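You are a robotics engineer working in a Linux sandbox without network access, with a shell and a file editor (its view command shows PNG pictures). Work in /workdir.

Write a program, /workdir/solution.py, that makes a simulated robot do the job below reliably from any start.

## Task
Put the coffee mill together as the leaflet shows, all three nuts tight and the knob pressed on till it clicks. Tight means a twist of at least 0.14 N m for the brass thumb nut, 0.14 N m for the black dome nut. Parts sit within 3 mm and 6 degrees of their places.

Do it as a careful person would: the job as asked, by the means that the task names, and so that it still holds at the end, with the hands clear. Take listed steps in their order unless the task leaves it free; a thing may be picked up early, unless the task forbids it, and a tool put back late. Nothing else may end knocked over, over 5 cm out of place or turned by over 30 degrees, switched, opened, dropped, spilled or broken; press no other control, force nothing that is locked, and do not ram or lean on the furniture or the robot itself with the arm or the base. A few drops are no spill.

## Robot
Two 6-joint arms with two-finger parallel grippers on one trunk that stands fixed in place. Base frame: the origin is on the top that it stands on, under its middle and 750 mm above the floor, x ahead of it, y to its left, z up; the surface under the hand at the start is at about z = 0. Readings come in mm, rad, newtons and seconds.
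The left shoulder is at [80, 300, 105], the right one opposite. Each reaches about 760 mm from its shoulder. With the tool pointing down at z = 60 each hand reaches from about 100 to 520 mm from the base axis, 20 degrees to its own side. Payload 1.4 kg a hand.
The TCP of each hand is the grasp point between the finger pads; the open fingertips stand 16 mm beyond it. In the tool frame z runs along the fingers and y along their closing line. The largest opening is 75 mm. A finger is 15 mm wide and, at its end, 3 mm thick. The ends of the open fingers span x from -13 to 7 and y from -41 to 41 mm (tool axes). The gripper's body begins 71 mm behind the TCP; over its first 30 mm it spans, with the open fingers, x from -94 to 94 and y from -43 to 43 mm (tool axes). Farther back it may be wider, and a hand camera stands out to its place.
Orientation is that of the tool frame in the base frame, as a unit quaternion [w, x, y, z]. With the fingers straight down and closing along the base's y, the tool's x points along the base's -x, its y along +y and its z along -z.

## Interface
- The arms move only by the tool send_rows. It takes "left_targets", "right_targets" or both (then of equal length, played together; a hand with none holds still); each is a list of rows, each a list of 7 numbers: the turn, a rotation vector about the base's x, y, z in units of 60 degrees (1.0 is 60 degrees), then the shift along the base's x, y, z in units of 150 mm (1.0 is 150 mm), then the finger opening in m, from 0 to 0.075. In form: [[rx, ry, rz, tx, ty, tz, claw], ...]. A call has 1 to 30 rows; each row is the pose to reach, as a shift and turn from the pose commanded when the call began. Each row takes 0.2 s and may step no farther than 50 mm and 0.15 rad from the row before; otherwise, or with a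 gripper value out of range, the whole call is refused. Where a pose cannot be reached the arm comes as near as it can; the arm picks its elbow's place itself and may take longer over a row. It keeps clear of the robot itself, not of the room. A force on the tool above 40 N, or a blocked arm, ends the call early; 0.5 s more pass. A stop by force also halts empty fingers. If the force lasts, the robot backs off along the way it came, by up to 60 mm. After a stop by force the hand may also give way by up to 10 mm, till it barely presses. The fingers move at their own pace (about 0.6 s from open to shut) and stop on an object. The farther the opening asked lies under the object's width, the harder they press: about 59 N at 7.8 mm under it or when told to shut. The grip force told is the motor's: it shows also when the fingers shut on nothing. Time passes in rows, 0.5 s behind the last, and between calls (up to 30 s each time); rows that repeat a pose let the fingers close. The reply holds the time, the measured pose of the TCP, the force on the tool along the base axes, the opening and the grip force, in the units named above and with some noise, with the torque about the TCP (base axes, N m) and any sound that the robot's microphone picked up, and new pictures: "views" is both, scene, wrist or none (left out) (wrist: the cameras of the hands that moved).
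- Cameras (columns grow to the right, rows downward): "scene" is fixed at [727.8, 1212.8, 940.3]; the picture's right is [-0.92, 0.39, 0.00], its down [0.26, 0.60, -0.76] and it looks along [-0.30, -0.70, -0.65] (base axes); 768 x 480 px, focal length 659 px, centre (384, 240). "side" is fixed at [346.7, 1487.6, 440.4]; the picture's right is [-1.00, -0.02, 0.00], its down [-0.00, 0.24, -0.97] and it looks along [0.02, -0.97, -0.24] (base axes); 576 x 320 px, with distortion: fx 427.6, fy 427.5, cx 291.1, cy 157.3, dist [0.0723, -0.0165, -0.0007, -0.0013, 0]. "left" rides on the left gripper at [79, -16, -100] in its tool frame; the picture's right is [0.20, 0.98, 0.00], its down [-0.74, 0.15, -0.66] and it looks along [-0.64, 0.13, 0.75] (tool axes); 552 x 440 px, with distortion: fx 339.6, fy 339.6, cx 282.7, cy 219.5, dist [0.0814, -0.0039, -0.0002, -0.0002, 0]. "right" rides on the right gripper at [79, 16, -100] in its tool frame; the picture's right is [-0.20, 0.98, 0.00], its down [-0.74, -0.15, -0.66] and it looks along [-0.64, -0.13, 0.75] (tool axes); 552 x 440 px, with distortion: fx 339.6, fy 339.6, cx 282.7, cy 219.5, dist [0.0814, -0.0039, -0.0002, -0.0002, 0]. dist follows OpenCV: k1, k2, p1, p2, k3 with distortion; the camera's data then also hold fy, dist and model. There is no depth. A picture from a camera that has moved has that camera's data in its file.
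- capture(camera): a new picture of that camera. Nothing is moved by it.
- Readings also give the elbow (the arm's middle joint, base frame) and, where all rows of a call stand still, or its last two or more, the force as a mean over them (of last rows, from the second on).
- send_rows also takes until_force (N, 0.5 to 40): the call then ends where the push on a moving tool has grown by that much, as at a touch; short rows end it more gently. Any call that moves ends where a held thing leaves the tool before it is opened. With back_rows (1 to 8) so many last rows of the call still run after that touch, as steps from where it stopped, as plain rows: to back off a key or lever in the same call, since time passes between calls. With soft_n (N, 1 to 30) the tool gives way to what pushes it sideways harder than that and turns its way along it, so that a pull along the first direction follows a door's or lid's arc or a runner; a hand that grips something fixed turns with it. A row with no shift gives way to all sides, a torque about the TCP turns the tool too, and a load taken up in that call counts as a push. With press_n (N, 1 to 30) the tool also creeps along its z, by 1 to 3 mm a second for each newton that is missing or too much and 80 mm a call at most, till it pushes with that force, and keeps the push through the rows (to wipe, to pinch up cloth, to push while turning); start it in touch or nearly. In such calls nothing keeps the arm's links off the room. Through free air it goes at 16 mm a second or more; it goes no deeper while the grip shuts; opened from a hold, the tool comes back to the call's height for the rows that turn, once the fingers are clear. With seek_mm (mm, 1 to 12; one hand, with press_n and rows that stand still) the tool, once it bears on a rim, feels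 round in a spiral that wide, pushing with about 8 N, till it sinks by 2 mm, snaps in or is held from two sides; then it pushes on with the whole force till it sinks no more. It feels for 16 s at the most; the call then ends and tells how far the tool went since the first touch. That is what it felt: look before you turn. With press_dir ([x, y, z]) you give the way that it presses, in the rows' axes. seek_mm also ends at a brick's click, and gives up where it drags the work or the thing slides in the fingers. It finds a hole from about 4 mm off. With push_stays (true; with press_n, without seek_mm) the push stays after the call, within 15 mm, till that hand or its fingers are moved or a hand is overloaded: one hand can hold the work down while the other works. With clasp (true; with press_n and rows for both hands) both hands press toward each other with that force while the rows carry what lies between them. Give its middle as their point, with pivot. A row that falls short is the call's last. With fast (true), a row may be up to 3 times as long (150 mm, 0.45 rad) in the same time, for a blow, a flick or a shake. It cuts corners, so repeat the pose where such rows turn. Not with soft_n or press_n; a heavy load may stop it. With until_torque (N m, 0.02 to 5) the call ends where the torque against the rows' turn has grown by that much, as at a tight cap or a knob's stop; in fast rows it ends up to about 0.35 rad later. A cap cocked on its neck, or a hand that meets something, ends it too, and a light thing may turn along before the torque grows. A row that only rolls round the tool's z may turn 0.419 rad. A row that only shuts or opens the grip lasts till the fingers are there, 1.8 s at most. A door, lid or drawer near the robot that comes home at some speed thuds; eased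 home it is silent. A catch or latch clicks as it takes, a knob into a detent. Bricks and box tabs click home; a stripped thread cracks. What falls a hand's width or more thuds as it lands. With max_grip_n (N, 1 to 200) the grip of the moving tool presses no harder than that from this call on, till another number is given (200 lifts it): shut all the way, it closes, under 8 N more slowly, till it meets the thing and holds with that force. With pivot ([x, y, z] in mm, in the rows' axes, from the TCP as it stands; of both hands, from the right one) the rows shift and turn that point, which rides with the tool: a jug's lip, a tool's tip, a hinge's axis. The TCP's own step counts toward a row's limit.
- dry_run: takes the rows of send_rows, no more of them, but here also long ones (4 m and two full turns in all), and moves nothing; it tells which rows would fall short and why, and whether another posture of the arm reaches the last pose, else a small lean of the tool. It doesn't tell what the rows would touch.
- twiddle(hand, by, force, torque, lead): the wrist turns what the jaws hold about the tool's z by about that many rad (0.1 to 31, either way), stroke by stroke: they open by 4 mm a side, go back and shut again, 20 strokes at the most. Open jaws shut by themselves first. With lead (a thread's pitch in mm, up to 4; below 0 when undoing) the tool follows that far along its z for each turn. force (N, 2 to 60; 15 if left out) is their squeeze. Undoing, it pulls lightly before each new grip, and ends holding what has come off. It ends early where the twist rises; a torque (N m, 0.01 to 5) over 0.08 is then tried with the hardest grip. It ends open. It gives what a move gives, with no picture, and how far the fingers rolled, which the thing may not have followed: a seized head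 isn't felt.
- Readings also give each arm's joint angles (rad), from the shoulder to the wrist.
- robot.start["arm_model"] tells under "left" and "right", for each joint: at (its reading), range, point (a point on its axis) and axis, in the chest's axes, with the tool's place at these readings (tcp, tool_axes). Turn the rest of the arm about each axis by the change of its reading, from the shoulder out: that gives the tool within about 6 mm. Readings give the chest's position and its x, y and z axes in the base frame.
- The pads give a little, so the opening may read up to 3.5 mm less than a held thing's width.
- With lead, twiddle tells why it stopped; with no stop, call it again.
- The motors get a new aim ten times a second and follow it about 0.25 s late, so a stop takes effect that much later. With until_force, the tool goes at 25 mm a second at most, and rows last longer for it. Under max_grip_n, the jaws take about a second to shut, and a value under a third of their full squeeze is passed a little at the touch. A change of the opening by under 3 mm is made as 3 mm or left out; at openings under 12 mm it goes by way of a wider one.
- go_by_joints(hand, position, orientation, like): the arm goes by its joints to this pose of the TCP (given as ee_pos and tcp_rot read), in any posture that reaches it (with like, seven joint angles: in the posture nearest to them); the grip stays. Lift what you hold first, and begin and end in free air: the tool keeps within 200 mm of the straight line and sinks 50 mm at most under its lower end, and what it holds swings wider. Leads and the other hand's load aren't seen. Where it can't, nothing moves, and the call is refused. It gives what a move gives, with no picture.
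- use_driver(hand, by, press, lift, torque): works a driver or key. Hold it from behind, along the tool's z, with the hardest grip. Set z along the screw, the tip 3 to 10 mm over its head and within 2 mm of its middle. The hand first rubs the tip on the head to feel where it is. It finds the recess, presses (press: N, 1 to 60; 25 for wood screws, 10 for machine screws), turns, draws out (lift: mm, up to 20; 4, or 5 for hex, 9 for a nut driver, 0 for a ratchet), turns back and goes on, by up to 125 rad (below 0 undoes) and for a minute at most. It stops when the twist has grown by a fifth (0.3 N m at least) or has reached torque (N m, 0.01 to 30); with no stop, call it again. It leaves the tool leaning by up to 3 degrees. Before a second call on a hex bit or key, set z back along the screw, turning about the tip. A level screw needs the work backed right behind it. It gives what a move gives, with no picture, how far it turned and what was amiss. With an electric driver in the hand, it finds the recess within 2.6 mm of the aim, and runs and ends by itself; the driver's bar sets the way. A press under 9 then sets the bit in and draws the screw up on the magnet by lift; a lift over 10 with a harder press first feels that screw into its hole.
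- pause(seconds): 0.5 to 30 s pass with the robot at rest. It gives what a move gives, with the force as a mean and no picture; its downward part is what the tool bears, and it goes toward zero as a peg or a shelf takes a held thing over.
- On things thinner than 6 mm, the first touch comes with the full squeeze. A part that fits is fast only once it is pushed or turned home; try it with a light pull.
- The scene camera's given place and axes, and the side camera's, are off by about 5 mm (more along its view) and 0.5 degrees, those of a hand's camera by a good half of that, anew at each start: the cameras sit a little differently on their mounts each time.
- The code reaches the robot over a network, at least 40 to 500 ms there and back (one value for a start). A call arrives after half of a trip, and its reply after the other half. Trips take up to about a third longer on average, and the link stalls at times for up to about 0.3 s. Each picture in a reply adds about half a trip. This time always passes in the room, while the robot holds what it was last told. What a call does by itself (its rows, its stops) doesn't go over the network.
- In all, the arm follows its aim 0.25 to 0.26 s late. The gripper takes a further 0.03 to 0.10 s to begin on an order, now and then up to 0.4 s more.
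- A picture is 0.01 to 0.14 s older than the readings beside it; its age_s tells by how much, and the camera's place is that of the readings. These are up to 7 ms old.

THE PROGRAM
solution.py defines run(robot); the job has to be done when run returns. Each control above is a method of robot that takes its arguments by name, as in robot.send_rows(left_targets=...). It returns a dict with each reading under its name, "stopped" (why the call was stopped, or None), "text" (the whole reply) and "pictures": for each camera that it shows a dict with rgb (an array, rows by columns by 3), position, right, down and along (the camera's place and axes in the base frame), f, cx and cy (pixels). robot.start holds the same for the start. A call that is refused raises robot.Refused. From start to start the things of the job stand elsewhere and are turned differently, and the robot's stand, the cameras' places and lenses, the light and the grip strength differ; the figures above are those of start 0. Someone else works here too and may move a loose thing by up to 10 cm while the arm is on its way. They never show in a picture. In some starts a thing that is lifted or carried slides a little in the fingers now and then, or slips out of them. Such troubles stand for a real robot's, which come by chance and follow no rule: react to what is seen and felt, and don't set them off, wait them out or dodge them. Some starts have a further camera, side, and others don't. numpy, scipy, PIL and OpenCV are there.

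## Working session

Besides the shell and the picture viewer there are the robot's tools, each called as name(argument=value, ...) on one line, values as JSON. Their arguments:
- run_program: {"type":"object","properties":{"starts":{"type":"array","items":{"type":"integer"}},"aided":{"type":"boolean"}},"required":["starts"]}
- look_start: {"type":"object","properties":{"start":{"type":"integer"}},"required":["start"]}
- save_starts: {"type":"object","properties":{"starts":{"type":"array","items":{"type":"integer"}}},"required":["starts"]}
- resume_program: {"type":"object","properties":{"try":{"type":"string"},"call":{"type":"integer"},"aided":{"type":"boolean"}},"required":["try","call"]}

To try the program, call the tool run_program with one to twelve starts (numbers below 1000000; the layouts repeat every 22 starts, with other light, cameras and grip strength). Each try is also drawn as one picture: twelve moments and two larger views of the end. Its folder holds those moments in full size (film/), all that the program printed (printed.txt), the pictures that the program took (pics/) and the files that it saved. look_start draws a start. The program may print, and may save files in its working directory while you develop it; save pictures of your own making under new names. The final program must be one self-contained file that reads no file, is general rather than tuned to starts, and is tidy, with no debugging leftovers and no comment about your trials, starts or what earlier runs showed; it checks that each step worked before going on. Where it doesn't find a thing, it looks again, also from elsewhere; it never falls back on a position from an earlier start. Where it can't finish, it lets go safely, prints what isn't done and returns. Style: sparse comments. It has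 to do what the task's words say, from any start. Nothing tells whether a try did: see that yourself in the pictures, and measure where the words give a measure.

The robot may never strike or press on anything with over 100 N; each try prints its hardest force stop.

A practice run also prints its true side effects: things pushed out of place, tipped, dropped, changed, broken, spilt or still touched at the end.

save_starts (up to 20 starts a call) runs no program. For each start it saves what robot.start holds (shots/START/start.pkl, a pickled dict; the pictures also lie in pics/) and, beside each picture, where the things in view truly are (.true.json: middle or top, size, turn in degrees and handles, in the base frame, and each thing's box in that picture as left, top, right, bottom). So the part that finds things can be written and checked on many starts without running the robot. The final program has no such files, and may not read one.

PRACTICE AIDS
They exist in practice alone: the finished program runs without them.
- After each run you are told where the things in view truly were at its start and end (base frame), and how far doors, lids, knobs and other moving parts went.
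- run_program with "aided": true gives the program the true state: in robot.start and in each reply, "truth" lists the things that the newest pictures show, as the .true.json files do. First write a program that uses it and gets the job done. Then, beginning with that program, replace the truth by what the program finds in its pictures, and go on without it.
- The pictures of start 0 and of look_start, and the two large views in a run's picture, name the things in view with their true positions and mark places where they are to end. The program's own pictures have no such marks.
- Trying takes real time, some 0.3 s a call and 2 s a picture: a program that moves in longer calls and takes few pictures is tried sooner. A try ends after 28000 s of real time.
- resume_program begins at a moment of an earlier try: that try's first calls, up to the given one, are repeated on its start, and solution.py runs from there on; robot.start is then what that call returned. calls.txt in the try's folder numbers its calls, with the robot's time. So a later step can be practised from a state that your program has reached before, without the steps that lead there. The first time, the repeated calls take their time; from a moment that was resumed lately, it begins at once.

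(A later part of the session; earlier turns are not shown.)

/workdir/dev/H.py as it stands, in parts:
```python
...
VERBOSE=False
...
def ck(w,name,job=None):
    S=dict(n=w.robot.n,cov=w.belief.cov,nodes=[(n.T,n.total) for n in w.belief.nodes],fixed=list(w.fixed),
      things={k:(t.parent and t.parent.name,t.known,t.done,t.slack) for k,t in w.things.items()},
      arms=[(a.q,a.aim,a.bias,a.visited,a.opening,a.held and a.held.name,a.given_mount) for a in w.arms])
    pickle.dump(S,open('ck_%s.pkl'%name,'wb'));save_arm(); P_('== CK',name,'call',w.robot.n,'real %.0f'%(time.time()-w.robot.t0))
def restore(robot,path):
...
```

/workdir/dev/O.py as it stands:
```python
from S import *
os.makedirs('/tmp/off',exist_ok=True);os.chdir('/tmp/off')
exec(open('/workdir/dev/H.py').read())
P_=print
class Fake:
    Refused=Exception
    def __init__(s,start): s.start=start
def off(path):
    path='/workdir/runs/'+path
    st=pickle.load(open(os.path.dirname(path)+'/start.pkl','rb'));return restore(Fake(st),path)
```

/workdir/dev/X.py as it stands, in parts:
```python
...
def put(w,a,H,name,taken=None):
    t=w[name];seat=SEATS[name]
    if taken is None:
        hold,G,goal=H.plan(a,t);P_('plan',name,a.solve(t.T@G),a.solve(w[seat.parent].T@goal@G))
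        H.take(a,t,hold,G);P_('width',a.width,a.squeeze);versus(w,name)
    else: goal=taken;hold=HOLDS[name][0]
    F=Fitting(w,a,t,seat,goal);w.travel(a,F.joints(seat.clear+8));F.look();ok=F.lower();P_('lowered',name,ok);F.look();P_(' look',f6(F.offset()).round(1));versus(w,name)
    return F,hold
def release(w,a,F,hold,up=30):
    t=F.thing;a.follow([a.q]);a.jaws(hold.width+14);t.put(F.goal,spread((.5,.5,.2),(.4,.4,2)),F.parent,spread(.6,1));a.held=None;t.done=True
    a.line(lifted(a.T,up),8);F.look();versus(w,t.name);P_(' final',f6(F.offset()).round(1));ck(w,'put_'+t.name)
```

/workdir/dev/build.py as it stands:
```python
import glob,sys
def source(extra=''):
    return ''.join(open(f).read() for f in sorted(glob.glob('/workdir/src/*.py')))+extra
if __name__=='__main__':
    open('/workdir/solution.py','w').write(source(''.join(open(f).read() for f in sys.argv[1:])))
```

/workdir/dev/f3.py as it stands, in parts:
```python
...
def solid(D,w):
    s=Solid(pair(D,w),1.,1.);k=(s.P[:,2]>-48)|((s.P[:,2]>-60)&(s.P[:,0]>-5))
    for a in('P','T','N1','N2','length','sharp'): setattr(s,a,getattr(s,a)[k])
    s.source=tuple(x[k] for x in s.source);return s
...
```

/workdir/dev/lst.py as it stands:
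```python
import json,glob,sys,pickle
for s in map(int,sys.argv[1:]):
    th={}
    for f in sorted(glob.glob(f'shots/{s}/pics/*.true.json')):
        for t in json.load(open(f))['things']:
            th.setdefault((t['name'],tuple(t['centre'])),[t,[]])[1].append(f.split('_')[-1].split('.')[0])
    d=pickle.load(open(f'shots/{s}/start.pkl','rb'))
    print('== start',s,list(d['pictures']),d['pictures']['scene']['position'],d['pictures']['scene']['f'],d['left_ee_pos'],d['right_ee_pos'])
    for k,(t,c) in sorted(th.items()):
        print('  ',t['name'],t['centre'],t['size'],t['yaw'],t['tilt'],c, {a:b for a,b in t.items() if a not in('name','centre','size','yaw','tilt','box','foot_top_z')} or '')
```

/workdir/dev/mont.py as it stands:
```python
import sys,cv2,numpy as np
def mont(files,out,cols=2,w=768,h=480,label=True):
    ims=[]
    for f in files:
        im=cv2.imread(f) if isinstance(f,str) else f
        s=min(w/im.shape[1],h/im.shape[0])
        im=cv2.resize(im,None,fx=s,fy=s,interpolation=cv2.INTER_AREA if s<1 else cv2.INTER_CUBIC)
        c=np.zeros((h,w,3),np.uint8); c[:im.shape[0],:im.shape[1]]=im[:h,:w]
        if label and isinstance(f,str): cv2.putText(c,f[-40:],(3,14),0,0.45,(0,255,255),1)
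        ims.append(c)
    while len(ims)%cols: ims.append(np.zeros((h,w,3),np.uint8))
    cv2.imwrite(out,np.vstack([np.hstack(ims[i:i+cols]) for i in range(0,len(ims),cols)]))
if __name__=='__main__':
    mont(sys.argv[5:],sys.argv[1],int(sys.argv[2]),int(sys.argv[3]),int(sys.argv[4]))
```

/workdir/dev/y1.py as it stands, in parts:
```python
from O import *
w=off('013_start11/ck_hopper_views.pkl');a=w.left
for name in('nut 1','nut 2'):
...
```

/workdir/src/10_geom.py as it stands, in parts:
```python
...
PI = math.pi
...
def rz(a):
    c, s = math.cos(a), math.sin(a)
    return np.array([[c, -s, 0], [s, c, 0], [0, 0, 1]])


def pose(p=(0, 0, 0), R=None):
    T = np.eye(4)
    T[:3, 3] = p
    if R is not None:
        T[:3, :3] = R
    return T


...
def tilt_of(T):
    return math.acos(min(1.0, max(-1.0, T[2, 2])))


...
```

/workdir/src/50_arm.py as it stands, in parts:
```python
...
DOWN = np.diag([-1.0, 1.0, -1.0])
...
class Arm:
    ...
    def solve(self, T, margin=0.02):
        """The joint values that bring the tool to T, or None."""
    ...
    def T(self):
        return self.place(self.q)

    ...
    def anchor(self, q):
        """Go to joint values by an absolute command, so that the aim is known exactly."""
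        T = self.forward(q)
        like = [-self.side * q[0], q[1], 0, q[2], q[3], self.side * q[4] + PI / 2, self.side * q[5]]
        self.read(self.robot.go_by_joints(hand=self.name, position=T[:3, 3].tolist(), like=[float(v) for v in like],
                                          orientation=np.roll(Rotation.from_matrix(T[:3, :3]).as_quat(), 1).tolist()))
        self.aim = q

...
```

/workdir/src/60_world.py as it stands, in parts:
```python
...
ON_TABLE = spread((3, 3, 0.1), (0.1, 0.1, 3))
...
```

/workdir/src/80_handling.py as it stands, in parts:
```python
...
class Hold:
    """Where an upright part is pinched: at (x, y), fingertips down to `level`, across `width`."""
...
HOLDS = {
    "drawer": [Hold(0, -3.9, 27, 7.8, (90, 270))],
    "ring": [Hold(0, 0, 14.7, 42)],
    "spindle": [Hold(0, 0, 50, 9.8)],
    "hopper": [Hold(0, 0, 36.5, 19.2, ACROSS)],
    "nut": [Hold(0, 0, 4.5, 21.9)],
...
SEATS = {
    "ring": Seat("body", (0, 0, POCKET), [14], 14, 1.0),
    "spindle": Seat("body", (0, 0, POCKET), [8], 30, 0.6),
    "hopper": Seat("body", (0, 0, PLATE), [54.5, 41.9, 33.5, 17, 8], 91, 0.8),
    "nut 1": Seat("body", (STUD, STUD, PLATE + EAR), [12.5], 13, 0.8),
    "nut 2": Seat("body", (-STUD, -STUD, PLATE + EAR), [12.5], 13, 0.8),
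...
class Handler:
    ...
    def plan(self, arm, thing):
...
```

View /workdir/view/a.png

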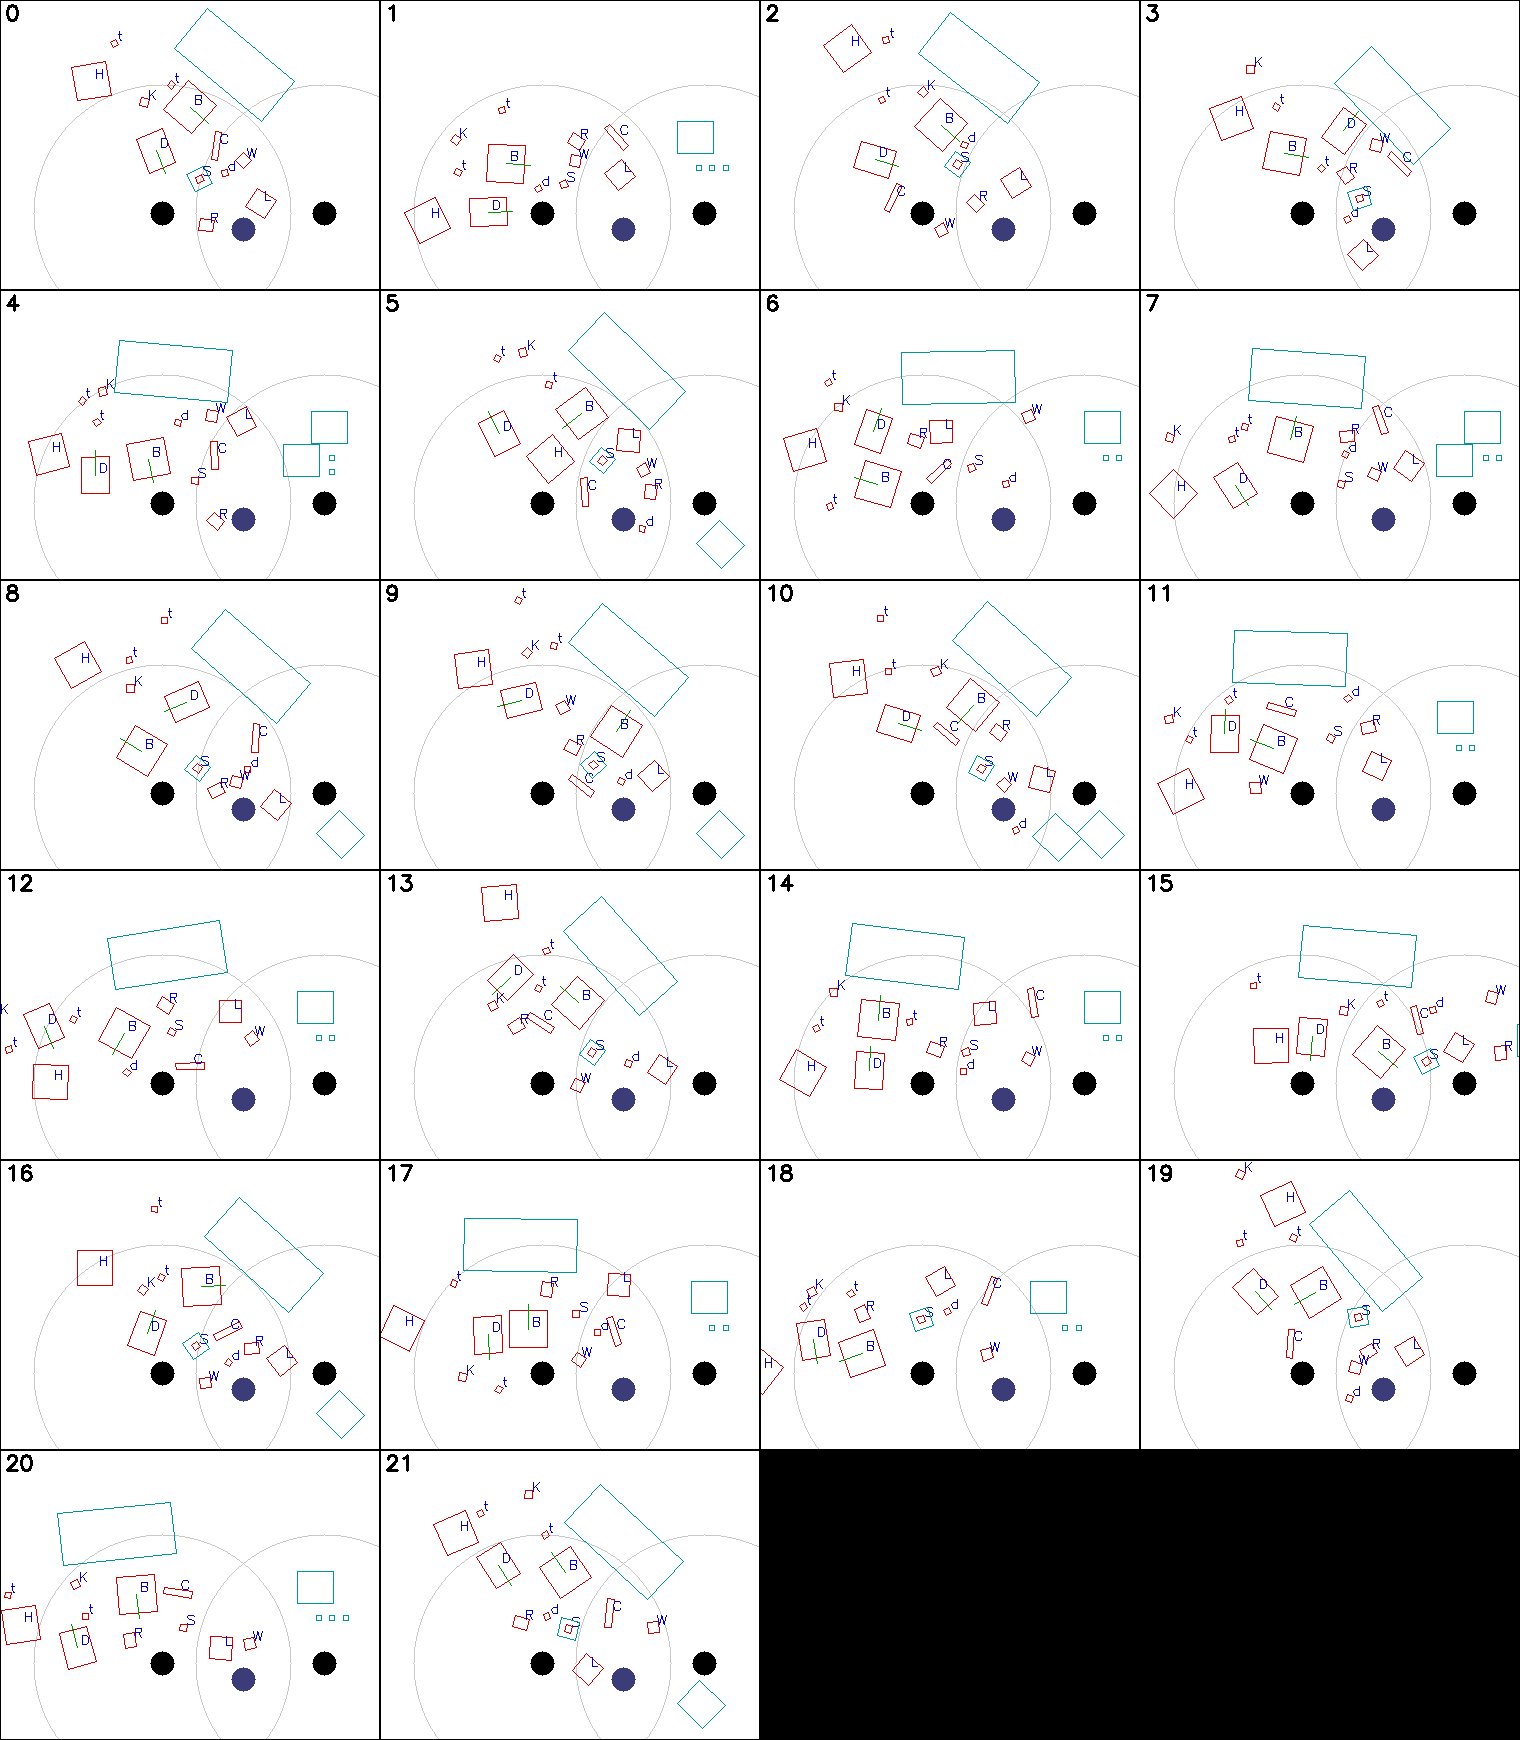

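```bash
cd /workdir && python dev/lst.py 11 | cut -c1-90 && cat > dev/x6.py <<'E'
def run(robot):
    global VERBOSE
    w=restore(robot,'/workdir/runs/013_start11/ck_hopper_views.pkl');a=w.left;H=Handler(w)
    a.anchor(a.q)
    for n in ('lid','wheel','crank'):
        F,h=put(w,a,H,n);release(w,a,F,h,25)
    F,h=put(w,a,H,'dome');ck(w,'dome_on')
E
python dev/build.py dev/H.py dev/X.py dev/x6.py && cat > dev/y5.py <<'E'
from O import *
w=off('013_start11/ck_hopper_views.pkl');H=Handler(w);a=w.left
for n in ('lid','wheel','crank','dome'):
    t=w[n];t0=time.time();p=H.plan(a,t);print(n,p and (a.solve(t.T@p[1]),a.solve(w[SEATS[n].parent].T@p[2]@p[1]),np.degrees(tilt_of(p[1]@pose(R=DOWN)))),time.time()-t0)
    if p: t.put(p[2],ON_TABLE,w['spindle'])
E
cd dev && python y5.py
```

```text
== start 11 ['scene', 'right', 'left', 'side'] [-111.2  989.9  943.1] 478.4 [394.1, 296.9,
   black dome nut [411.0, 129.0, 10.0] [22.0, 22.0, 20.0] -140.0 0 ['left', 'right', 'scen
   brass thumb nut [260.0, 717.0, 8.0] [22.0, 22.0, 15.0] 145.0 0 ['left', 'right', 'scene
   brass thumb nut [405.0, 570.0, 8.0] [22.0, 22.0, 15.0] 129.0 0 ['left', 'right', 'scene
   burr spindle [263.0, 193.0, 63.0] [25.0, 25.0, 113.0] -121.0 0 ['left', 'right', 'scene
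   coffee mill body [225.0, 406.0, 47.0] [140.0, 138.0, 93.0] 158.0 0 ['left', 'right', 's
   copper hopper [68.0, 748.0, 23.0] [127.0, 127.0, 46.0] 117.0 0 ['left', 'right', 'scene
   crank knob [334.0, 792.0, 13.0] [29.0, 29.0, 40.0] -171.0 81 ['left', 'right', 'scene',
   grind wheel [80.0, 472.0, 5.0] [40.0, 40.0, 10.0] -178.0 0 ['left', 'right', 'scene', '
   grounds drawer [280.0, 586.0, 21.0] [104.0, 136.0, 42.0] 89.0 0 ['left', 'right', 'scen
   hopper lid [162.0, 23.0, 7.0] [82.0, 82.0, 14.0] 65.0 0 ['left', 'right', 'scene', 'sid
   leaflet [561.0, 344.0, 133.0] [420.0, 193.0, 265.0] -92.0 0 ['left', 'right', 'scene', 
   ring burr [304.0, 54.0, 11.0] [53.0, 42.0, 22.0] 105.0 0 ['left', 'right', 'scene', 'si
   ring shelf [341.0, -270.0, 6.0] [133.0, 119.0, 12.0] -90.0 0 ['left', 'right', 'scene',
   steel crank [370.0, 376.0, 12.0] [106.0, 24.0, 24.0] -106.0 0 ['left', 'right', 'scene'
   wooden pillar [228.0, -330.0, 60.0] [18.0, 18.0, 100.0] -90.0 0 ['left', 'right', 'scen
   wooden pillar [228.0, -280.0, 60.0] [18.0, 18.0, 100.0] -90.0 0 ['left', 'right', 'scen
lid (array([-1.17, -0.01,  2.27,  0.55, -0.07, -0.05]), array([ 0.53, -0.44,  2.1 ,  1.15,  0.02,  0.16]), np.float64(21.999999999999996)) 2.863447904586792
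wheel (array([ 1.4 , -0.4 ,  2.57,  0.74,  0.02,  0.19]), array([ 0.56, -0.34,  1.99,  1.26, -0.07, -0.11]), np.float64(15.999999999999995)) 0.354550838470459
crank None 0.027190208435058594
dome (array([-0.43,  0.36,  1.84,  0.6 , -0.02,  0.08]), array([ 0.53, -0.42,  1.98,  1.25,  0.02,  0.16]), np.float64(21.999999999999996)) 0.26764678955078125
```

```bash
cd /workdir && cat > dev/x6.py <<'E'
def goals(self,thing):
    seat=SEATS[thing.name];turns=4 if thing.name=='crank' else thing.solid.turns or 24
    return [pose(seat.place, rz(2 * PI * k / turns)) for k in range(turns)]
Handler.goals=goals
HOLDS['crank']=[Hold(0,0,1,23.3,(0,180,20,-20,160,200))]
def run(robot):
    global VERBOSE
    w=restore(robot,'/workdir/runs/013_start11/ck_hopper_views.pkl');a=w.left;H=Handler(w)
    a.anchor(a.q)
    for n in ('lid','wheel','crank'):
        F,h=put(w,a,H,n);release(w,a,F,h,25)
    F,h=put(w,a,H,'dome');ck(w,'dome_on')
E
python dev/build.py dev/H.py dev/X.py dev/x6.py
```

```text
(no output)
```

resume_program(try="013_start11", call=166, aided=true)

```text
start 11: the program ran to its end; ended at 571 s after 184 calls; force stops 0; side effects: mill top nut is still touched; picture: runs/019_start11/film.png
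truly, at the start (base frame, mm): coffee mill body middle [225.0, 406.0, 47.0], turned 158.0 degrees; grounds drawer middle [280.0, 586.0, 21.0], turned 89.0 degrees; ring burr middle [304.0, 54.0, 11.0], turned 105.0 degrees; burr spindle middle [263.0, 193.0, 63.0], turned -121.0 degrees; copper hopper middle [68.0, 748.0, 23.0], turned 117.0 degrees; hopper lid middle [162.0, 23.0, 7.0], turned 65.0 degrees; grind wheel middle [80.0, 472.0, 5.0], turned -178.0 degrees; steel crank middle [370.0, 376.0, 12.0], turned -106.0 degrees; brass thumb nut middle [260.0, 717.0, 8.0], turned 145.0 degrees; brass thumb nut middle [405.0, 570.0, 8.0], turned 129.0 degrees; black dome nut middle [411.0, 129.0, 10.0], turned -140.0 degrees; crank knob middle [334.0, 792.0, 13.0], turned -171.0 degrees; ring shelf middle [341.0, -270.0, 6.0], turned -90.0 degrees; leaflet middle [561.0, 344.0, 133.0], turned -92.0 degrees; wooden pillar middle [228.0, -280.0, 60.0], turned -90.0 degrees; wooden pillar middle [228.0, -330.0, 60.0], turned -90.0 degrees
truly, at the end (base frame, mm): coffee mill body middle [225.0, 406.0, 47.0], turned 158.0 degrees; grounds drawer middle [280.0, 586.0, 21.0], turned 89.0 degrees; burr spindle middle [226.0, 407.0, 111.0], turned -17.0 degrees; copper hopper middle [226.0, 406.0, 99.0], turned -22.0 degrees; hopper lid middle [225.0, 407.0, 129.0], turned 173.0 degrees; grind wheel middle [80.0, 472.0, 5.0], turned -178.0 degrees; steel crank middle [214.0, 367.0, 154.0], turned -107.0 degrees; brass thumb nut middle [260.0, 717.0, 8.0], turned 145.0 degrees; brass thumb nut middle [405.0, 570.0, 8.0], turned 129.0 degrees; black dome nut middle [226.0, 407.0, 171.0], turned -76.0 degrees; crank knob middle [334.0, 792.0, 13.0], turned -171.0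 degrees; ring shelf middle [341.0, -270.0, 6.0], turned -90.0 degrees; wooden pillar middle [228.0, -280.0, 60.0], turned -90.0 degrees; wooden pillar middle [228.0, -330.0, 60.0], turned -90.0 degrees; wooden pillar middle [228.0, -380.0, 60.0], turned -90.0 degrees; wooden pillar middle [176.0, -280.0, 60.0], turned -90.0 degrees
```

```bash
cd /workdir && grep -v "see#.*\(body\|ring\|spindle\|hopper\|block\)" runs/019_start11/log.txt | cut -c1-170
```

```text
plan lid [-1.17 -0.01  2.27  0.55 -0.07 -0.05] [ 0.53 -0.44  2.1   1.15  0.02  0.16]
   see#171 lid s0.84 p0.79 inn [-0.4 -0.5  2.2 -0.   0.5  0.2] 
   see#173 lid s0.82 p1.00 inn [-0.1  0.4  0.5  0.1  0.2 -3.3] 
   see#177 lid s0.83 p0.94 inn [ 0.3  0.1 -0.   0.2  0.2 -0.8] 
   see#180 lid s0.85 p0.86 inn [0.1 0.1 0.2 0.2 0.2 0.1] 
width 28.1 58.1
   truth lid [162.0, 23.0, 52.0] 65.0 0 [45.0, 59.0] est-true [ 0.8 -0.3  0.1] yaw 65.4 tilt 0.1
   see#182 lid s0.78 p0.86 inn [0.1 0.2 0.3 0.2 0.  0.2] 
   see#184 lid s0.76 p0.86 inn [0.1 0.2 0.2 0.1 0.  0. ] 
   gate 45 [ 0.4  0.2 47.3 -0.1 -0.4  0.1]
   sink [-0.5 -0.7 41.6 -0.3  0.2  0.1] [ 0.4 -0.7  0.9]
   see#189 lid s0.75 p0.86 inn [ 0.1  0.2  0.2  0.1 -0.   0.6] 
   gate 32.4 [-0.3 -0.3 36.  -0.3  0.1 -0. ]
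   sink [ 0.2  0.1 30.  -0.2  0.1  0. ] [1.  0.1 1.2]
   see#192 lid s0.76 p0.85 inn [ 0.1  0.1  0.1 -0.  -0.   0.3] 
   gate 24 [-0.7  0.2 27.5 -0.1 -0.  -0.2]
   sink [ 0.1 -0.4 19.5 -0.   0.1  0. ] [1.9 0.2 1.6]
   home [ 0.3 -1.2  0.8 -0.3  0.5  0.1] [ 0.8 -0.3  5. ]
lowered lid True
   see#198 lid s0.73 p0.77 inn [-0.   0.   0.  -0.1  0.1 -0.1] 
 look [-0.1 -0.6  0.6 -0.4  0.4  0.4]
   truth lid [226.0, 408.0, 129.0] 175.0 1 [122.0, 137.0] est-true [-0.2 -1.5  0.5] yaw 175.6 tilt 0.8
   see#202 lid s0.75 p0.95 inn [ 0.  -0.4  0.4 -0.3  0.3 -0.6] 
   truth lid [225.0, 408.0, 129.0] 175.0 0 [122.0, 136.0] est-true [ 0.8 -1.5 -0.1] yaw 175.3 tilt 0.4
 final [-0.  -0.5  0.1 -0.1  0.1 -0. ]
== CK put_lid call 202 real 75
plan wheel [ 1.41 -0.41  2.57  0.75  0.02  0.19] [ 0.56 -0.34  1.99  1.26 -0.    0.14]
   see#205 wheel FAILED p1.00
   see#207 wheel FAILED p1.00
  #208 send t366 n5 l [94.6, 470.2, 31.5] F [-0.1, 1.3, 1.2] T [-0.23, 0.05, 0.09] w 63.0 0.0  left hand out of reach, approached as far as the arm can: row 3 (row 3: the
  #209 send t367 n2 l [94.6, 470.1, 31.5] F [1.2, 0.9, 1.8] T [-0.33, 0.09, 0.1] w 63.0 0.0  left hand out of reach, approached as far as the arm can: row 1 (row 1: the a
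  #210 send t368 n2 l [94.6, 470.1, 31.5] F [1.2, 1.2, 2.2] T [-0.33, 0.14, 0.08] w 63.0 0.1  left hand out of reach, approached as far as the arm can: row 1 (row 1: the 
  #211 send t368 n2 l [94.6, 470.1, 31.5] F [1.8, 0.8, 2.1] T [-0.32, 0.12, 0.09] w 63.0 0.1  left hand out of reach, approached as far as the arm can: row 1 (row 1: the 
  #212 send t370 n2 l [94.6, 470.1, 31.5] F [0.7, 1.2, 1.2] T [-0.29, 0.1, 0.12] w 63.0 0.1  left hand out of reach, approached as far as the arm can: row 1 (row 1: the a
  #213 send t370 n2 l [94.6, 470.1, 31.4] F [0.2, 0.8, 2.1] T [-0.31, 0.06, 0.06] w 63.0 0.1  left hand out of reach, approached as far as the arm can: row 1 (row 1: the 
  #214 send t371 n2 l [94.6, 470.1, 31.4] F [0.8, 1.0, 2.0] T [-0.29, 0.07, 0.03] w 63.0 0.0  left hand out of reach, approached as far as the arm can: row 1 (row 1: the 
  #215 send t372 n2 l [94.6, 470.1, 31.4] F [1.1, 1.2, 1.3] T [-0.28, 0.07, 0.08] w 63.0 0.1  left hand out of reach, approached as far as the arm can: row 1 (row 1: the 
  #216 send t373 n2 l [94.6, 470.1, 31.4] F [0.7, 0.9, 1.8] T [-0.26, 0.08, 0.12] w 63.0 0.2  left hand out of reach, approached as far as the arm can: row 1 (row 1: the 
   see#217 wheel FAILED p1.00
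  #218 send t375 n2 l [94.6, 470.1, 31.4] F [0.8, 2.0, 1.1] T [-0.31, 0.07, 0.08] w 63.0 0.0  left hand out of reach, approached as far as the arm can: row 1 (row 1: the 
  #219 send t376 n2 l [94.6, 470.1, 31.3] F [0.8, 0.3, 1.4] T [-0.28, 0.08, 0.04] w 63.0 0.1  left hand out of reach, approached as far as the arm can: row 1 (row 1: the 
  #220 send t377 n2 l [94.6, 470.1, 31.3] F [0.5, 0.1, 1.3] T [-0.27, 0.08, 0.1] w 63.0 0.0  left hand out of reach, approached as far as the arm can: row 1 (row 1: the a
  #221 send t378 n2 l [94.6, 470.1, 31.3] F [0.8, 0.8, 2.1] T [-0.3, 0.08, 0.06] w 63.0 0.2  left hand out of reach, approached as far as the arm can: row 1 (row 1: the a
  #222 send t379 n2 l [94.6, 470.1, 31.3] F [1.1, 0.6, 2.6] T [-0.26, 0.11, 0.07] w 63.0 0.0  left hand out of reach, approached as far as the arm can: row 1 (row 1: the 
  #223 send t380 n2 l [94.6, 470.1, 31.3] F [0.9, 1.4, 1.3] T [-0.32, 0.13, 0.06] w 63.0 0.0  left hand out of reach, approached as far as the arm can: row 1 (row 1: the 
  #224 send t381 n2 l [94.6, 470.1, 31.3] F [0.6, 0.7, 1.9] T [-0.3, 0.09, 0.09] w 63.0 0.2  left hand out of reach, approached as far as the arm can: row 1 (row 1: the a
  #225 send t382 n2 l [94.6, 470.1, 31.3] F [1.0, 0.4, 1.5] T [-0.25, 0.12, 0.08] w 63.0 0.1  left hand out of reach, approached as far as the arm can: row 1 (row 1: the 
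   see#228 wheel FAILED p0.94
width 0.0 39.5
   truth wheel [80.0, 472.0, 5.0] -178.0 0 [0.0, 10.0] est-true [ 0.4 -2.5 42.2] yaw -178.6 tilt 0.4
   see#230 wheel FAILED p0.94
   see#230 lid s0.77 p0.61 inn [ 0.6  0.1  1.1 -0.2  0.5 -0.5] 
   see#232 wheel FAILED p0.94
   see#232 lid s0.77 p0.63 inn [ 0.4 -0.3  0.9 -0.1  0.4 -2.5] 
   gate 31 [-1.2  2.3 31.7  0.8 -0.1 -0.3]
   sink [-0.9  2.6 24.   0.4 -0.3 -0.3] [1.5 1.  1.3]
   see#235 wheel FAILED p0.90
   see#235 lid s0.76 p0.74 inn [-0.   0.6  0.8  0.1  0.  -1.7] 
   gate 18.4 [-0.7  2.6 18.6  0.5 -0.2 -0.3]
   sink [-1.1  1.8 18.4 -1.   0.  -0.3] [0.  0.6 7.6]
   see#237 wheel FAILED p0.90
   see#237 lid s0.76 p0.76 inn [-0.1  0.5  0.5  0.1 -0.   0.4] 
   look [-0.9  1.8 18.3 -1.  -0.  -0.3]
   told [-0.9  1.8 18.4 -1.  -0.  -0.3]
    peck 18.4 [0. 0.] [-0.6  1.3 18.5 -0.9 -0.4  0. ] [0.4 1.1 6.3]
    peck 18.4 [ 0.   -0.25] [-0.5  0.1 18.6 -0.9 -0.4  0. ] [ 0.7 -1.2  6.5]
    peck 18.4 [ 0.5  -0.25] [-0.9  0.2 18.6 -1.1 -0.1 -0.2] [-0.2  0.4  8.6]
    peck 18.4 [ 0.5  -0.25] [-0.2  0.1 18.7 -1.  -0.1 -0.1] [ 0.5 -0.8  5.7]
    peck 18.4 [ 0.75 -0.25] [-0.1 -1.2 18.3 -1.2 -0.  -0.1] [-1.3 -0.6  5.1]
    peck 18.4 [1.   0.25] [ 0.5  0.4 18.4 -0.9 -0.2 -0.2] [ 0.7 -0.3  6.3]
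    peck 18.4 [ 1.25 -0.5 ] [ 1.2  1.  18.4 -0.6 -0.2 -0.2] [ 0.7 -1.   6.1]
    peck 18.4 [ 1.   -0.75] [ 1.3  0.3 18.5 -0.7 -0.2 -0.1] [ 0.4 -0.7  6.7]
   sink [-1.   0.8 18.4 -0.9 -0.2 -0.1] [-1.7  1.7  7.2]
   see#247 wheel FAILED p0.90
   see#247 lid s0.74 p0.75 inn [-0.6  0.2  0.3  0.1 -0.2 -0. ] 
   look [-0.8  1.  18.4 -0.9 -0.3 -0.1]
   told [-0.8  1.  18.4 -0.9 -0.3 -0.1]
    peck 18.4 [ 0.25 -0.25] [ 0.8 -1.7 18.5 -0.8 -0.3 -0.3] [-0.1  0.1  7. ]
    peck 18.4 [0.25 0.  ] [ 0.2  0.3 18.5 -0.5 -0.2 -0.2] [-0.3  1.1  6.3]
    peck 18.4 [-0.75 -0.75] [-0.5 -2.3 18.5 -1.1 -0.1 -0.1] [0.6 0.1 5.9]
    peck 18.4 [-0.75 -0.75] [-0.4 -0.5 18.6 -1.2 -0.2 -0.2] [0.8 1.2 7.4]
    peck 18.4 [1.25 0.  ] [ 1.  -0.7 18.5 -1.2 -0.2 -0.1] [0.4 0.  6.2]
    peck 18.4 [1. 1.] [ 1.2 -0.4 18.4 -1.4 -0.1 -0.1] [ 0.  -0.9  5.6]
    peck 18.4 [1.   1.25] [ 0.3  0.2 18.5 -1.4 -0.  -0.2] [-0.7  0.4  6.2]
    peck 18.4 [-1.5 -0.5] [-1.2 -0.1 18.7 -1.  -0.1 -0.1] [-0.2  0.2  5.9]
   sink [-1.6 -0.4 18.8 -1.3 -0.1 -0.2] [-2.6  0.   6.1]
   see#257 wheel FAILED p0.92
   see#257 lid s0.75 p0.71 inn [-0.4  0.1  0.7  0.1 -0.1 -0.4] 
   look [-1.5 -0.3 18.8 -1.3 -0.1 -0.2]
   told [-1.5 -0.3 18.6 -1.3 -0.1 -0.2]
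    peck 18.4 [0.25 0.  ] [-0.4  0.8 18.4 -0.7 -0.  -0.2] [0.2 0.3 6.2]
    peck 18.4 [ 0.5 -0.5] [ 0.4  0.7 18.3 -0.8 -0.1 -0.2] [-0.1 -1.4  7.9]
    peck 18.4 [ 0.25 -1.  ] [-0.1 -1.5 18.4 -1.  -0.  -0.1] [ 1.1 -0.2  6.6]
    peck 18.4 [ 1.25 -0.5 ] [ 0.6 -2.  18.4 -1.1  0.1 -0.1] [ 0.2 -0.4  5.4]
    peck 18.4 [ 1.25 -0.25] [ 1.2 -0.3 18.5 -1.6  0.1 -0.2] [-0.8 -0.6  5.5]
    peck 18.4 [1.5 1.5] [ 2.1  2.2 18.2 -1.3 -0.   0. ] [ 1.2 -0.1  5.9]
    peck 18.4 [-1.5  1.5] [-0.2  3.2 18.  -0.8 -0.1 -0.2] [-0.9  1.3  6.9]
    peck 18.4 [-1.5  1.5] [-1.   1.8 18.1 -0.9 -0.2 -0.2] [1.3 0.1 7. ]
   sink [-1.1  1.6 18.1 -0.8 -0.2 -0.3] [-1.5 -0.4  5.7]
   see#267 wheel FAILED p0.90
   see#267 lid s0.75 p0.74 inn [-0.5  0.3  0.2  0.1 -0.3 -0.1] 
   look [-0.9  1.7 18.1 -0.8 -0.2 -0.3]
   told [-0.9  1.7 18.2 -0.8 -0.2 -0.3]
    peck 18.4 [ 0.   -0.25] [-0.3  1.7 18.3 -0.8 -0.4 -0.4] [0.9 0.1 6.3]
    peck 18.4 [ 0.   -0.25] [ 0.6  1.1 18.5 -0.9 -0.3 -0.1] [ 0.6 -1.6  5.7]
    peck 18.4 [-0.25 -0.5 ] [ 0.1  1.  18.6 -0.6 -0.3 -0.2] [-0.8 -1.2  7. ]
    peck 18.4 [-0.25 -0.75] [-0.9 -2.9 12.   0.1 -0.4 -0.3] [1.3 0.7 1.7]
   gate 10 [-0.9 -2.9 12.   0.1 -0.4 -0.3]
   sink [-2.2 -4.4  4.4 -0.2 -0.3 -0.2] [0.  1.2 1.1]
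   home [-3.1 -6.2 -2.9 -0.9 -0.1 -0.3] [0.2 0.6 1.6]
lowered wheel True
   see#274 wheel FAILED p0.68
   see#274 lid s0.76 p0.73 inn [ 1.1  1.4 -0.2  0.1 -0.2  0.9] MOVED
 look [-3.5 -6.6 -3.  -0.9 -0.2 -0.3]
   truth wheel [80.0, 472.0, 5.0] -178.0 0 [0.0, 10.0] est-true [152.7 -64.4 132.9] yaw 130.0 tilt 1.2
   see#278 lid s0.83 p0.53 inn [ 0.8 -0.2  0.4 -0.3  0.   2.1] 
   see#278 wheel FAILED p0.91
   truth wheel [80.0, 472.0, 5.0] -178.0 0 [0.0, 10.0] est-true [145.5 -66.  135.9] yaw 130.2 tilt 0.3
 final [0. 0. 0. 0. 0. 0.]
== CK put_wheel call 278 real 487
plan crank [0.31 0.23 2.01 0.63 0.19 0.6 ] [ 0.51 -0.42  2.01  1.24  0.1   0.34]
   see#281 crank s0.78 p0.35 inn [ 1.   0.4 -0.1 -0.  -0.1  0. ] 
   see#281 nut 2 s0.68 p0.15 inn [ 0.6  0.3 -0.   0.   0.   0.1] 
   see#283 crank s0.87 p0.48 inn [ 0.5  0.1 -0.2 -0.1  0.1  0.1] 
   see#293 crank s0.85 p0.59 inn [-0.5 -0.4 -0.3  0.3  0.3  0.2] 
   see#301 crank s0.84 p0.51 inn [-1.1  0.3  0.2 -0.3  0.7 -0.3] 
width 22.3 58.4
   truth crank [373.0, 377.0, 52.0] -106.0 0 [40.0, 64.0] est-true [ 0.3 -1.4  0.4] yaw -106.1 tilt 0.2
   see#303 crank s0.79 p0.51 inn [-0.8  0.2 -0.3  0.5  0.3 -0.1] 
   see#303 lid s0.75 p0.37 inn [ 1.2 -0.3  1.5 -0.1 -0.3  1.9] 
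   see#303 wheel FAILED p0.58
   see#305 crank s0.72 p0.52 inn [-0.4  0.1 -0.1  0.3  0.1 -0.1] 
   see#305 lid s0.74 p0.48 inn [ 0.   0.4  0.7  0.4  0.3 -0.1] 
   see#305 wheel FAILED p0.51
   gate 21 [-1.9  1.6 21.9  0.4  0.8  0.1]
   sink [-3.8  4.1 22.   1.3  1.8 -0. ] [-0.7 -0.7  6.3]
   see#307 crank s0.75 p0.51 inn [-0.2  0.  -0.   0.2  0.  -0.1] 
   see#307 lid s0.74 p0.41 inn [-1.8 -0.   0.3  0.3  0.1  0.3] MOVED
   see#307 wheel FAILED p0.56
   look [-3.8  3.9 21.9  1.3  1.8 -0. ]
   told [-4.2  4.  21.3  1.3  1.7 -0. ]
    peck 21 [0. 0.] [-4.7  4.  21.3  1.3  1.9  0. ] [-0.2 -0.4  5.2]
    peck 21 [0. 0.] [-0.2  1.4 14.3  0.2  0.6  0.3] [0.4 1.6 1.1]
   see#311 crank s0.77 p0.50 inn [-0.4  0.  -0.1  0.1  0.2 -0.1] 
   see#311 lid s0.77 p0.54 inn [-0.7  0.1 -0.2 -0.1 -0.  -0.5] 
   see#311 wheel FAILED p0.52
   gate 8.4 [-1.1  2.4  8.6 -0.   0.4  0.2]
   sink [-2.3  3.5  8.4  0.7  1.3  0. ] [-0.5  0.3  6.8]
   see#313 crank s0.76 p0.49 inn [-0.1  0.  -0.   0.1  0.1 -0.2] 
   see#313 lid s0.80 p0.49 inn [-0.9  0.  -0.   0.   0.   0.1] 
   see#313 wheel FAILED p0.54
   look [-2.3  3.2  8.4  0.7  1.3  0. ]
   told [-2.3  3.2  8.4  0.7  1.3  0. ]
    peck 8.4 [0. 0.] [-0.3  0.8  1.1  0.   0.7 -0. ] [0.  1.  0.4]
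   home [-1.9  1.9  0.3  0.3  1.1 -0.1] [-0.7  0.1  5.2]
lowered crank True
   see#316 crank s0.77 p0.49 inn [-0.1  0.  -0.   0.   0.  -0.2] 
   see#316 lid s0.77 p0.54 inn [-0.1 -0.5 -0.6 -0.1 -0.1 -0.6] 
   see#316 wheel FAILED p0.46
 look [-1.9  1.4  0.5  0.2  0.9 -0.1]
   truth crank [214.0, 369.0, 158.0] -110.0 1 [146.0, 171.0] est-true [-0.9 -0.5 -0.6] yaw -110.0 tilt 1.2
   see#320 lid s0.78 p0.42 inn [ 0.9  1.3  0.1 -0.2  0.1  0.5] 
   see#320 crank s0.75 p0.28 inn [-0.5  1.1 -0.2 -0.7  4.7 -0.5] MOVED
   see#320 wheel FAILED p0.58
   truth crank [212.0, 366.0, 153.0] -109.0 9 [132.0, 173.0] est-true [-0.1  0.5  1.6] yaw -110.2 tilt 4.3
 final [-0.1  0.8 -0.  -0.7  4.  -0.3]
== CK put_crank call 320 real 635
plan dome [-0.43  0.35  1.85  0.59 -0.02  0.08] [ 0.53 -0.43  1.99  1.25  0.03  0.16]
   see#323 dome s0.79 p1.00 inn [-0.9  0.3  0.1  0.1 -0.1 -0.2] 
   see#325 dome s0.77 p1.00 inn [-0.4  0.3 -0.5  0.  -0.1 -0.1] 
   see#334 dome s0.74 p1.00 inn [ 0.8  0.3  0.1  0.1 -0.1 -1. ] 
   see#337 dome s0.78 p0.61 inn [-0.6  0.1 -0.9 -1.   0.1 -0.2] 
width 20.2 58.4
   truth dome [410.0, 130.0, 51.0] -140.0 1 [41.0, 62.0] est-true [ 1.2 -0.8  0.5] yaw -140.2 tilt 0.3
   see#339 dome s0.78 p0.61 inn [-0.5  0.4 -0.5 -0.5  0.5 -0.3] 
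   see#339 lid s0.77 p0.55 inn [ 0.7  0.4  1.  -0.  -0.   0.3] 
   see#339 crank s0.75 p0.38 inn [ 0.   0.2  1.1 -0.   3.6  0.3] MOVED
   see#339 wheel FAILED p0.56
   see#341 dome s0.75 p0.61 inn [-0.5  0.5 -0.5 -0.7 -0.4 -0.1] 
   see#341 lid s0.79 p0.58 inn [-0.5  0.9  0.5  0.   0.1  0.2] 
   see#341 crank s0.81 p0.41 inn [ 0.5  0.5  0.8 -0.3  1.1  0.1] 
   see#341 wheel FAILED p0.55
   gate 13.6 [ 0.8 -1.7 13.9 -0.3  0.2 -0.2]
   sink [-0.7  0.4 13.6  1.3  0.6 -0.1] [-0.3 -0.6  4.6]
   see#343 dome s0.73 p0.61 inn [-0.6  0.6 -0.5 -0.1  0.2 -0. ] 
   see#343 lid s0.75 p0.58 inn [-0.4 -0.1  0.2  0.4  0.1 -2.7] 
   see#343 crank s0.80 p0.41 inn [-0.9  0.4  0.8 -0.7  0.2  0.6] MOVED
   see#343 wheel FAILED p0.54
   look [-0.7  0.2 13.4  1.2  0.7 -0.2]
   told [-0.6  0.  13.5  1.2  0.7 -0.2]
    peck 13.6 [0.5 0. ] [ 0.3  0.5 13.4  1.2  0.8  0.2] [0.3 1.1 6. ]
    peck 13.6 [ 0.5  -0.75] [ 0.6 -0.8 13.4  1.4  0.8  0.2] [-0.1 -1.   5.5]
    peck 13.6 [-0.75 -0.75] [ 0.2 -1.2 13.5  1.1  0.5 -0.2] [0.5 0.2 5.2]
    peck 13.6 [0.5  0.75] [ 0.7 -0.1 13.6  1.1  0.5  0.3] [-0.3 -0.9  6.2]
    peck 13.6 [-1.  0.] [-0.5 -0.6  6.7 -0.   0.3 -0.2] [1.5 0.  1.6]
   home [-1.9  1.   6.6  2.4  1.4 -0.2] [-0.6 -0.6 10.1]
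lowered dome False
   see#350 dome s0.76 p0.59 inn [-0.4  0.4 -0.4 -0.5 -0.6 -0.2] 
   see#350 lid s0.77 p0.57 inn [ 1.2 -0.2 -0.1  0.1  0.1 -0.1] 
   see#350 crank s0.82 p0.41 inn [-0.4 -1.1 -0.5  0.6 -1.   1.8] 
   see#350 wheel FAILED p0.53
 look [-1.5  1.8  6.8  2.4  1.4 -0.3]
   truth dome [226.0, 407.0, 171.0] -76.0 0 [161.0, 181.0] est-true [ 0.3  0.3 -0.7] yaw -80.1 tilt 3.2
== CK dome_on call 350 real 727
```

View /workdir/runs/019_start11/film.png

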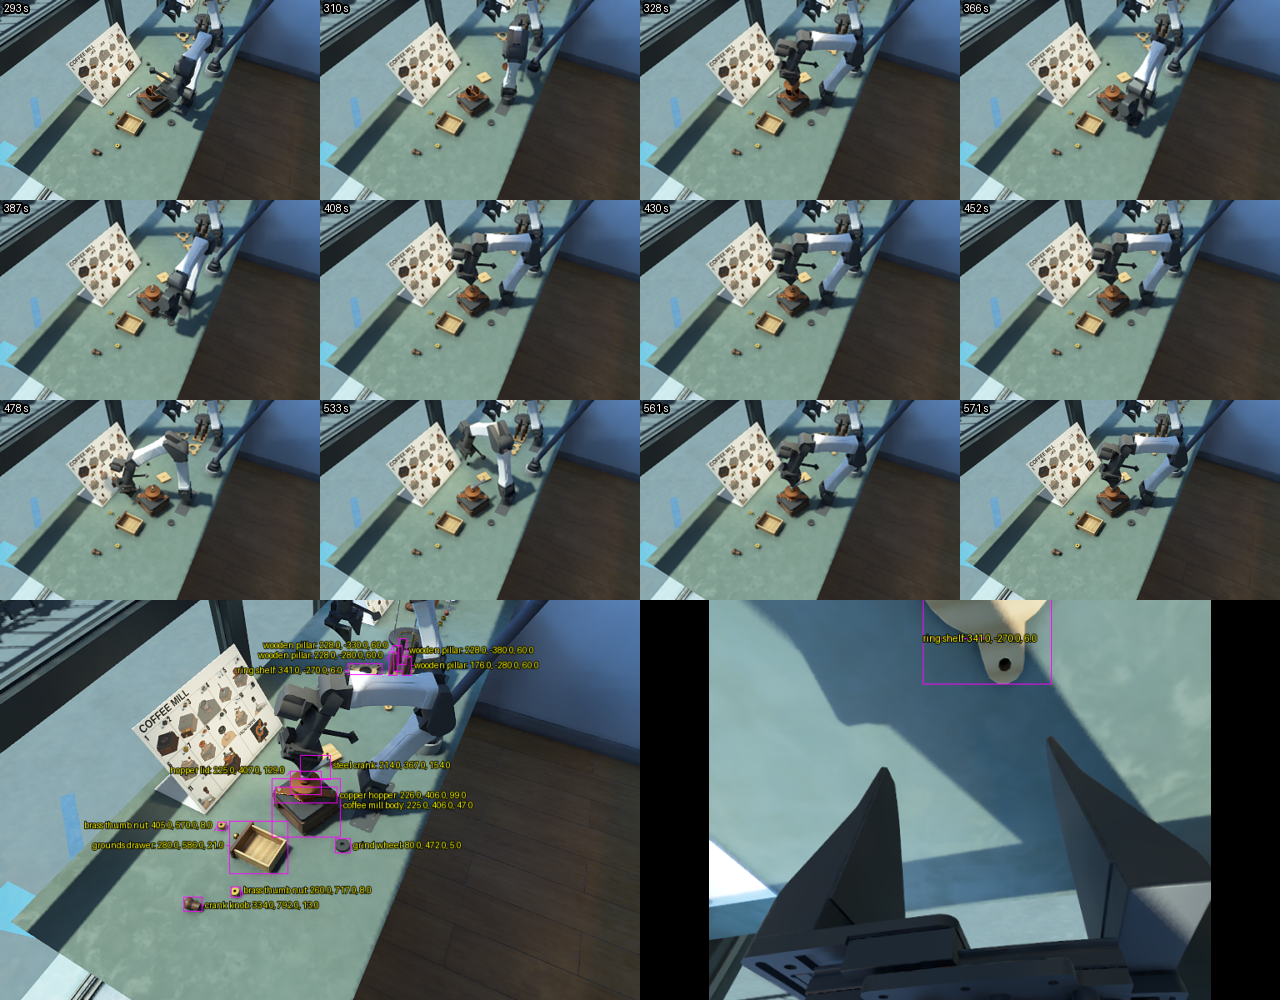

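```bash
cd /workdir && grep "#208" runs/019_start11/log.txt | cut -c100-700; ls runs/019_start11/o | tr '\n' ' '; python dev/mont.py view/a.png 3 552 440 runs/019_start11/o/{0205,0207,0184,0305,0341,0350}.jpg
```

```text
 hand out of reach, approached as far as the arm can: row 3 (row 3: the arm would meet the robot's body; short by 5.0 mm and 0.0 rad)
0171.jpg 0173.jpg 0177.jpg 0180.jpg 0182.jpg 0184.jpg 0189.jpg 0192.jpg 0198.jpg 0202.jpg 0205.jpg 0207.jpg 0217.jpg 0228.jpg 0230.jpg 0232.jpg 0235.jpg 0237.jpg 0247.jpg 0257.jpg 0267.jpg 0274.jpg 0278.jpg 0281.jpg 0283.jpg 0293.jpg 0301.jpg 0303.jpg 0305.jpg 0307.jpg 0311.jpg 0313.jpg 0316.jpg 0320.jpg 0323.jpg 0325.jpg 0334.jpg 0337.jpg 0339.jpg 0341.jpg 0343.jpg 0350.jpg 
```

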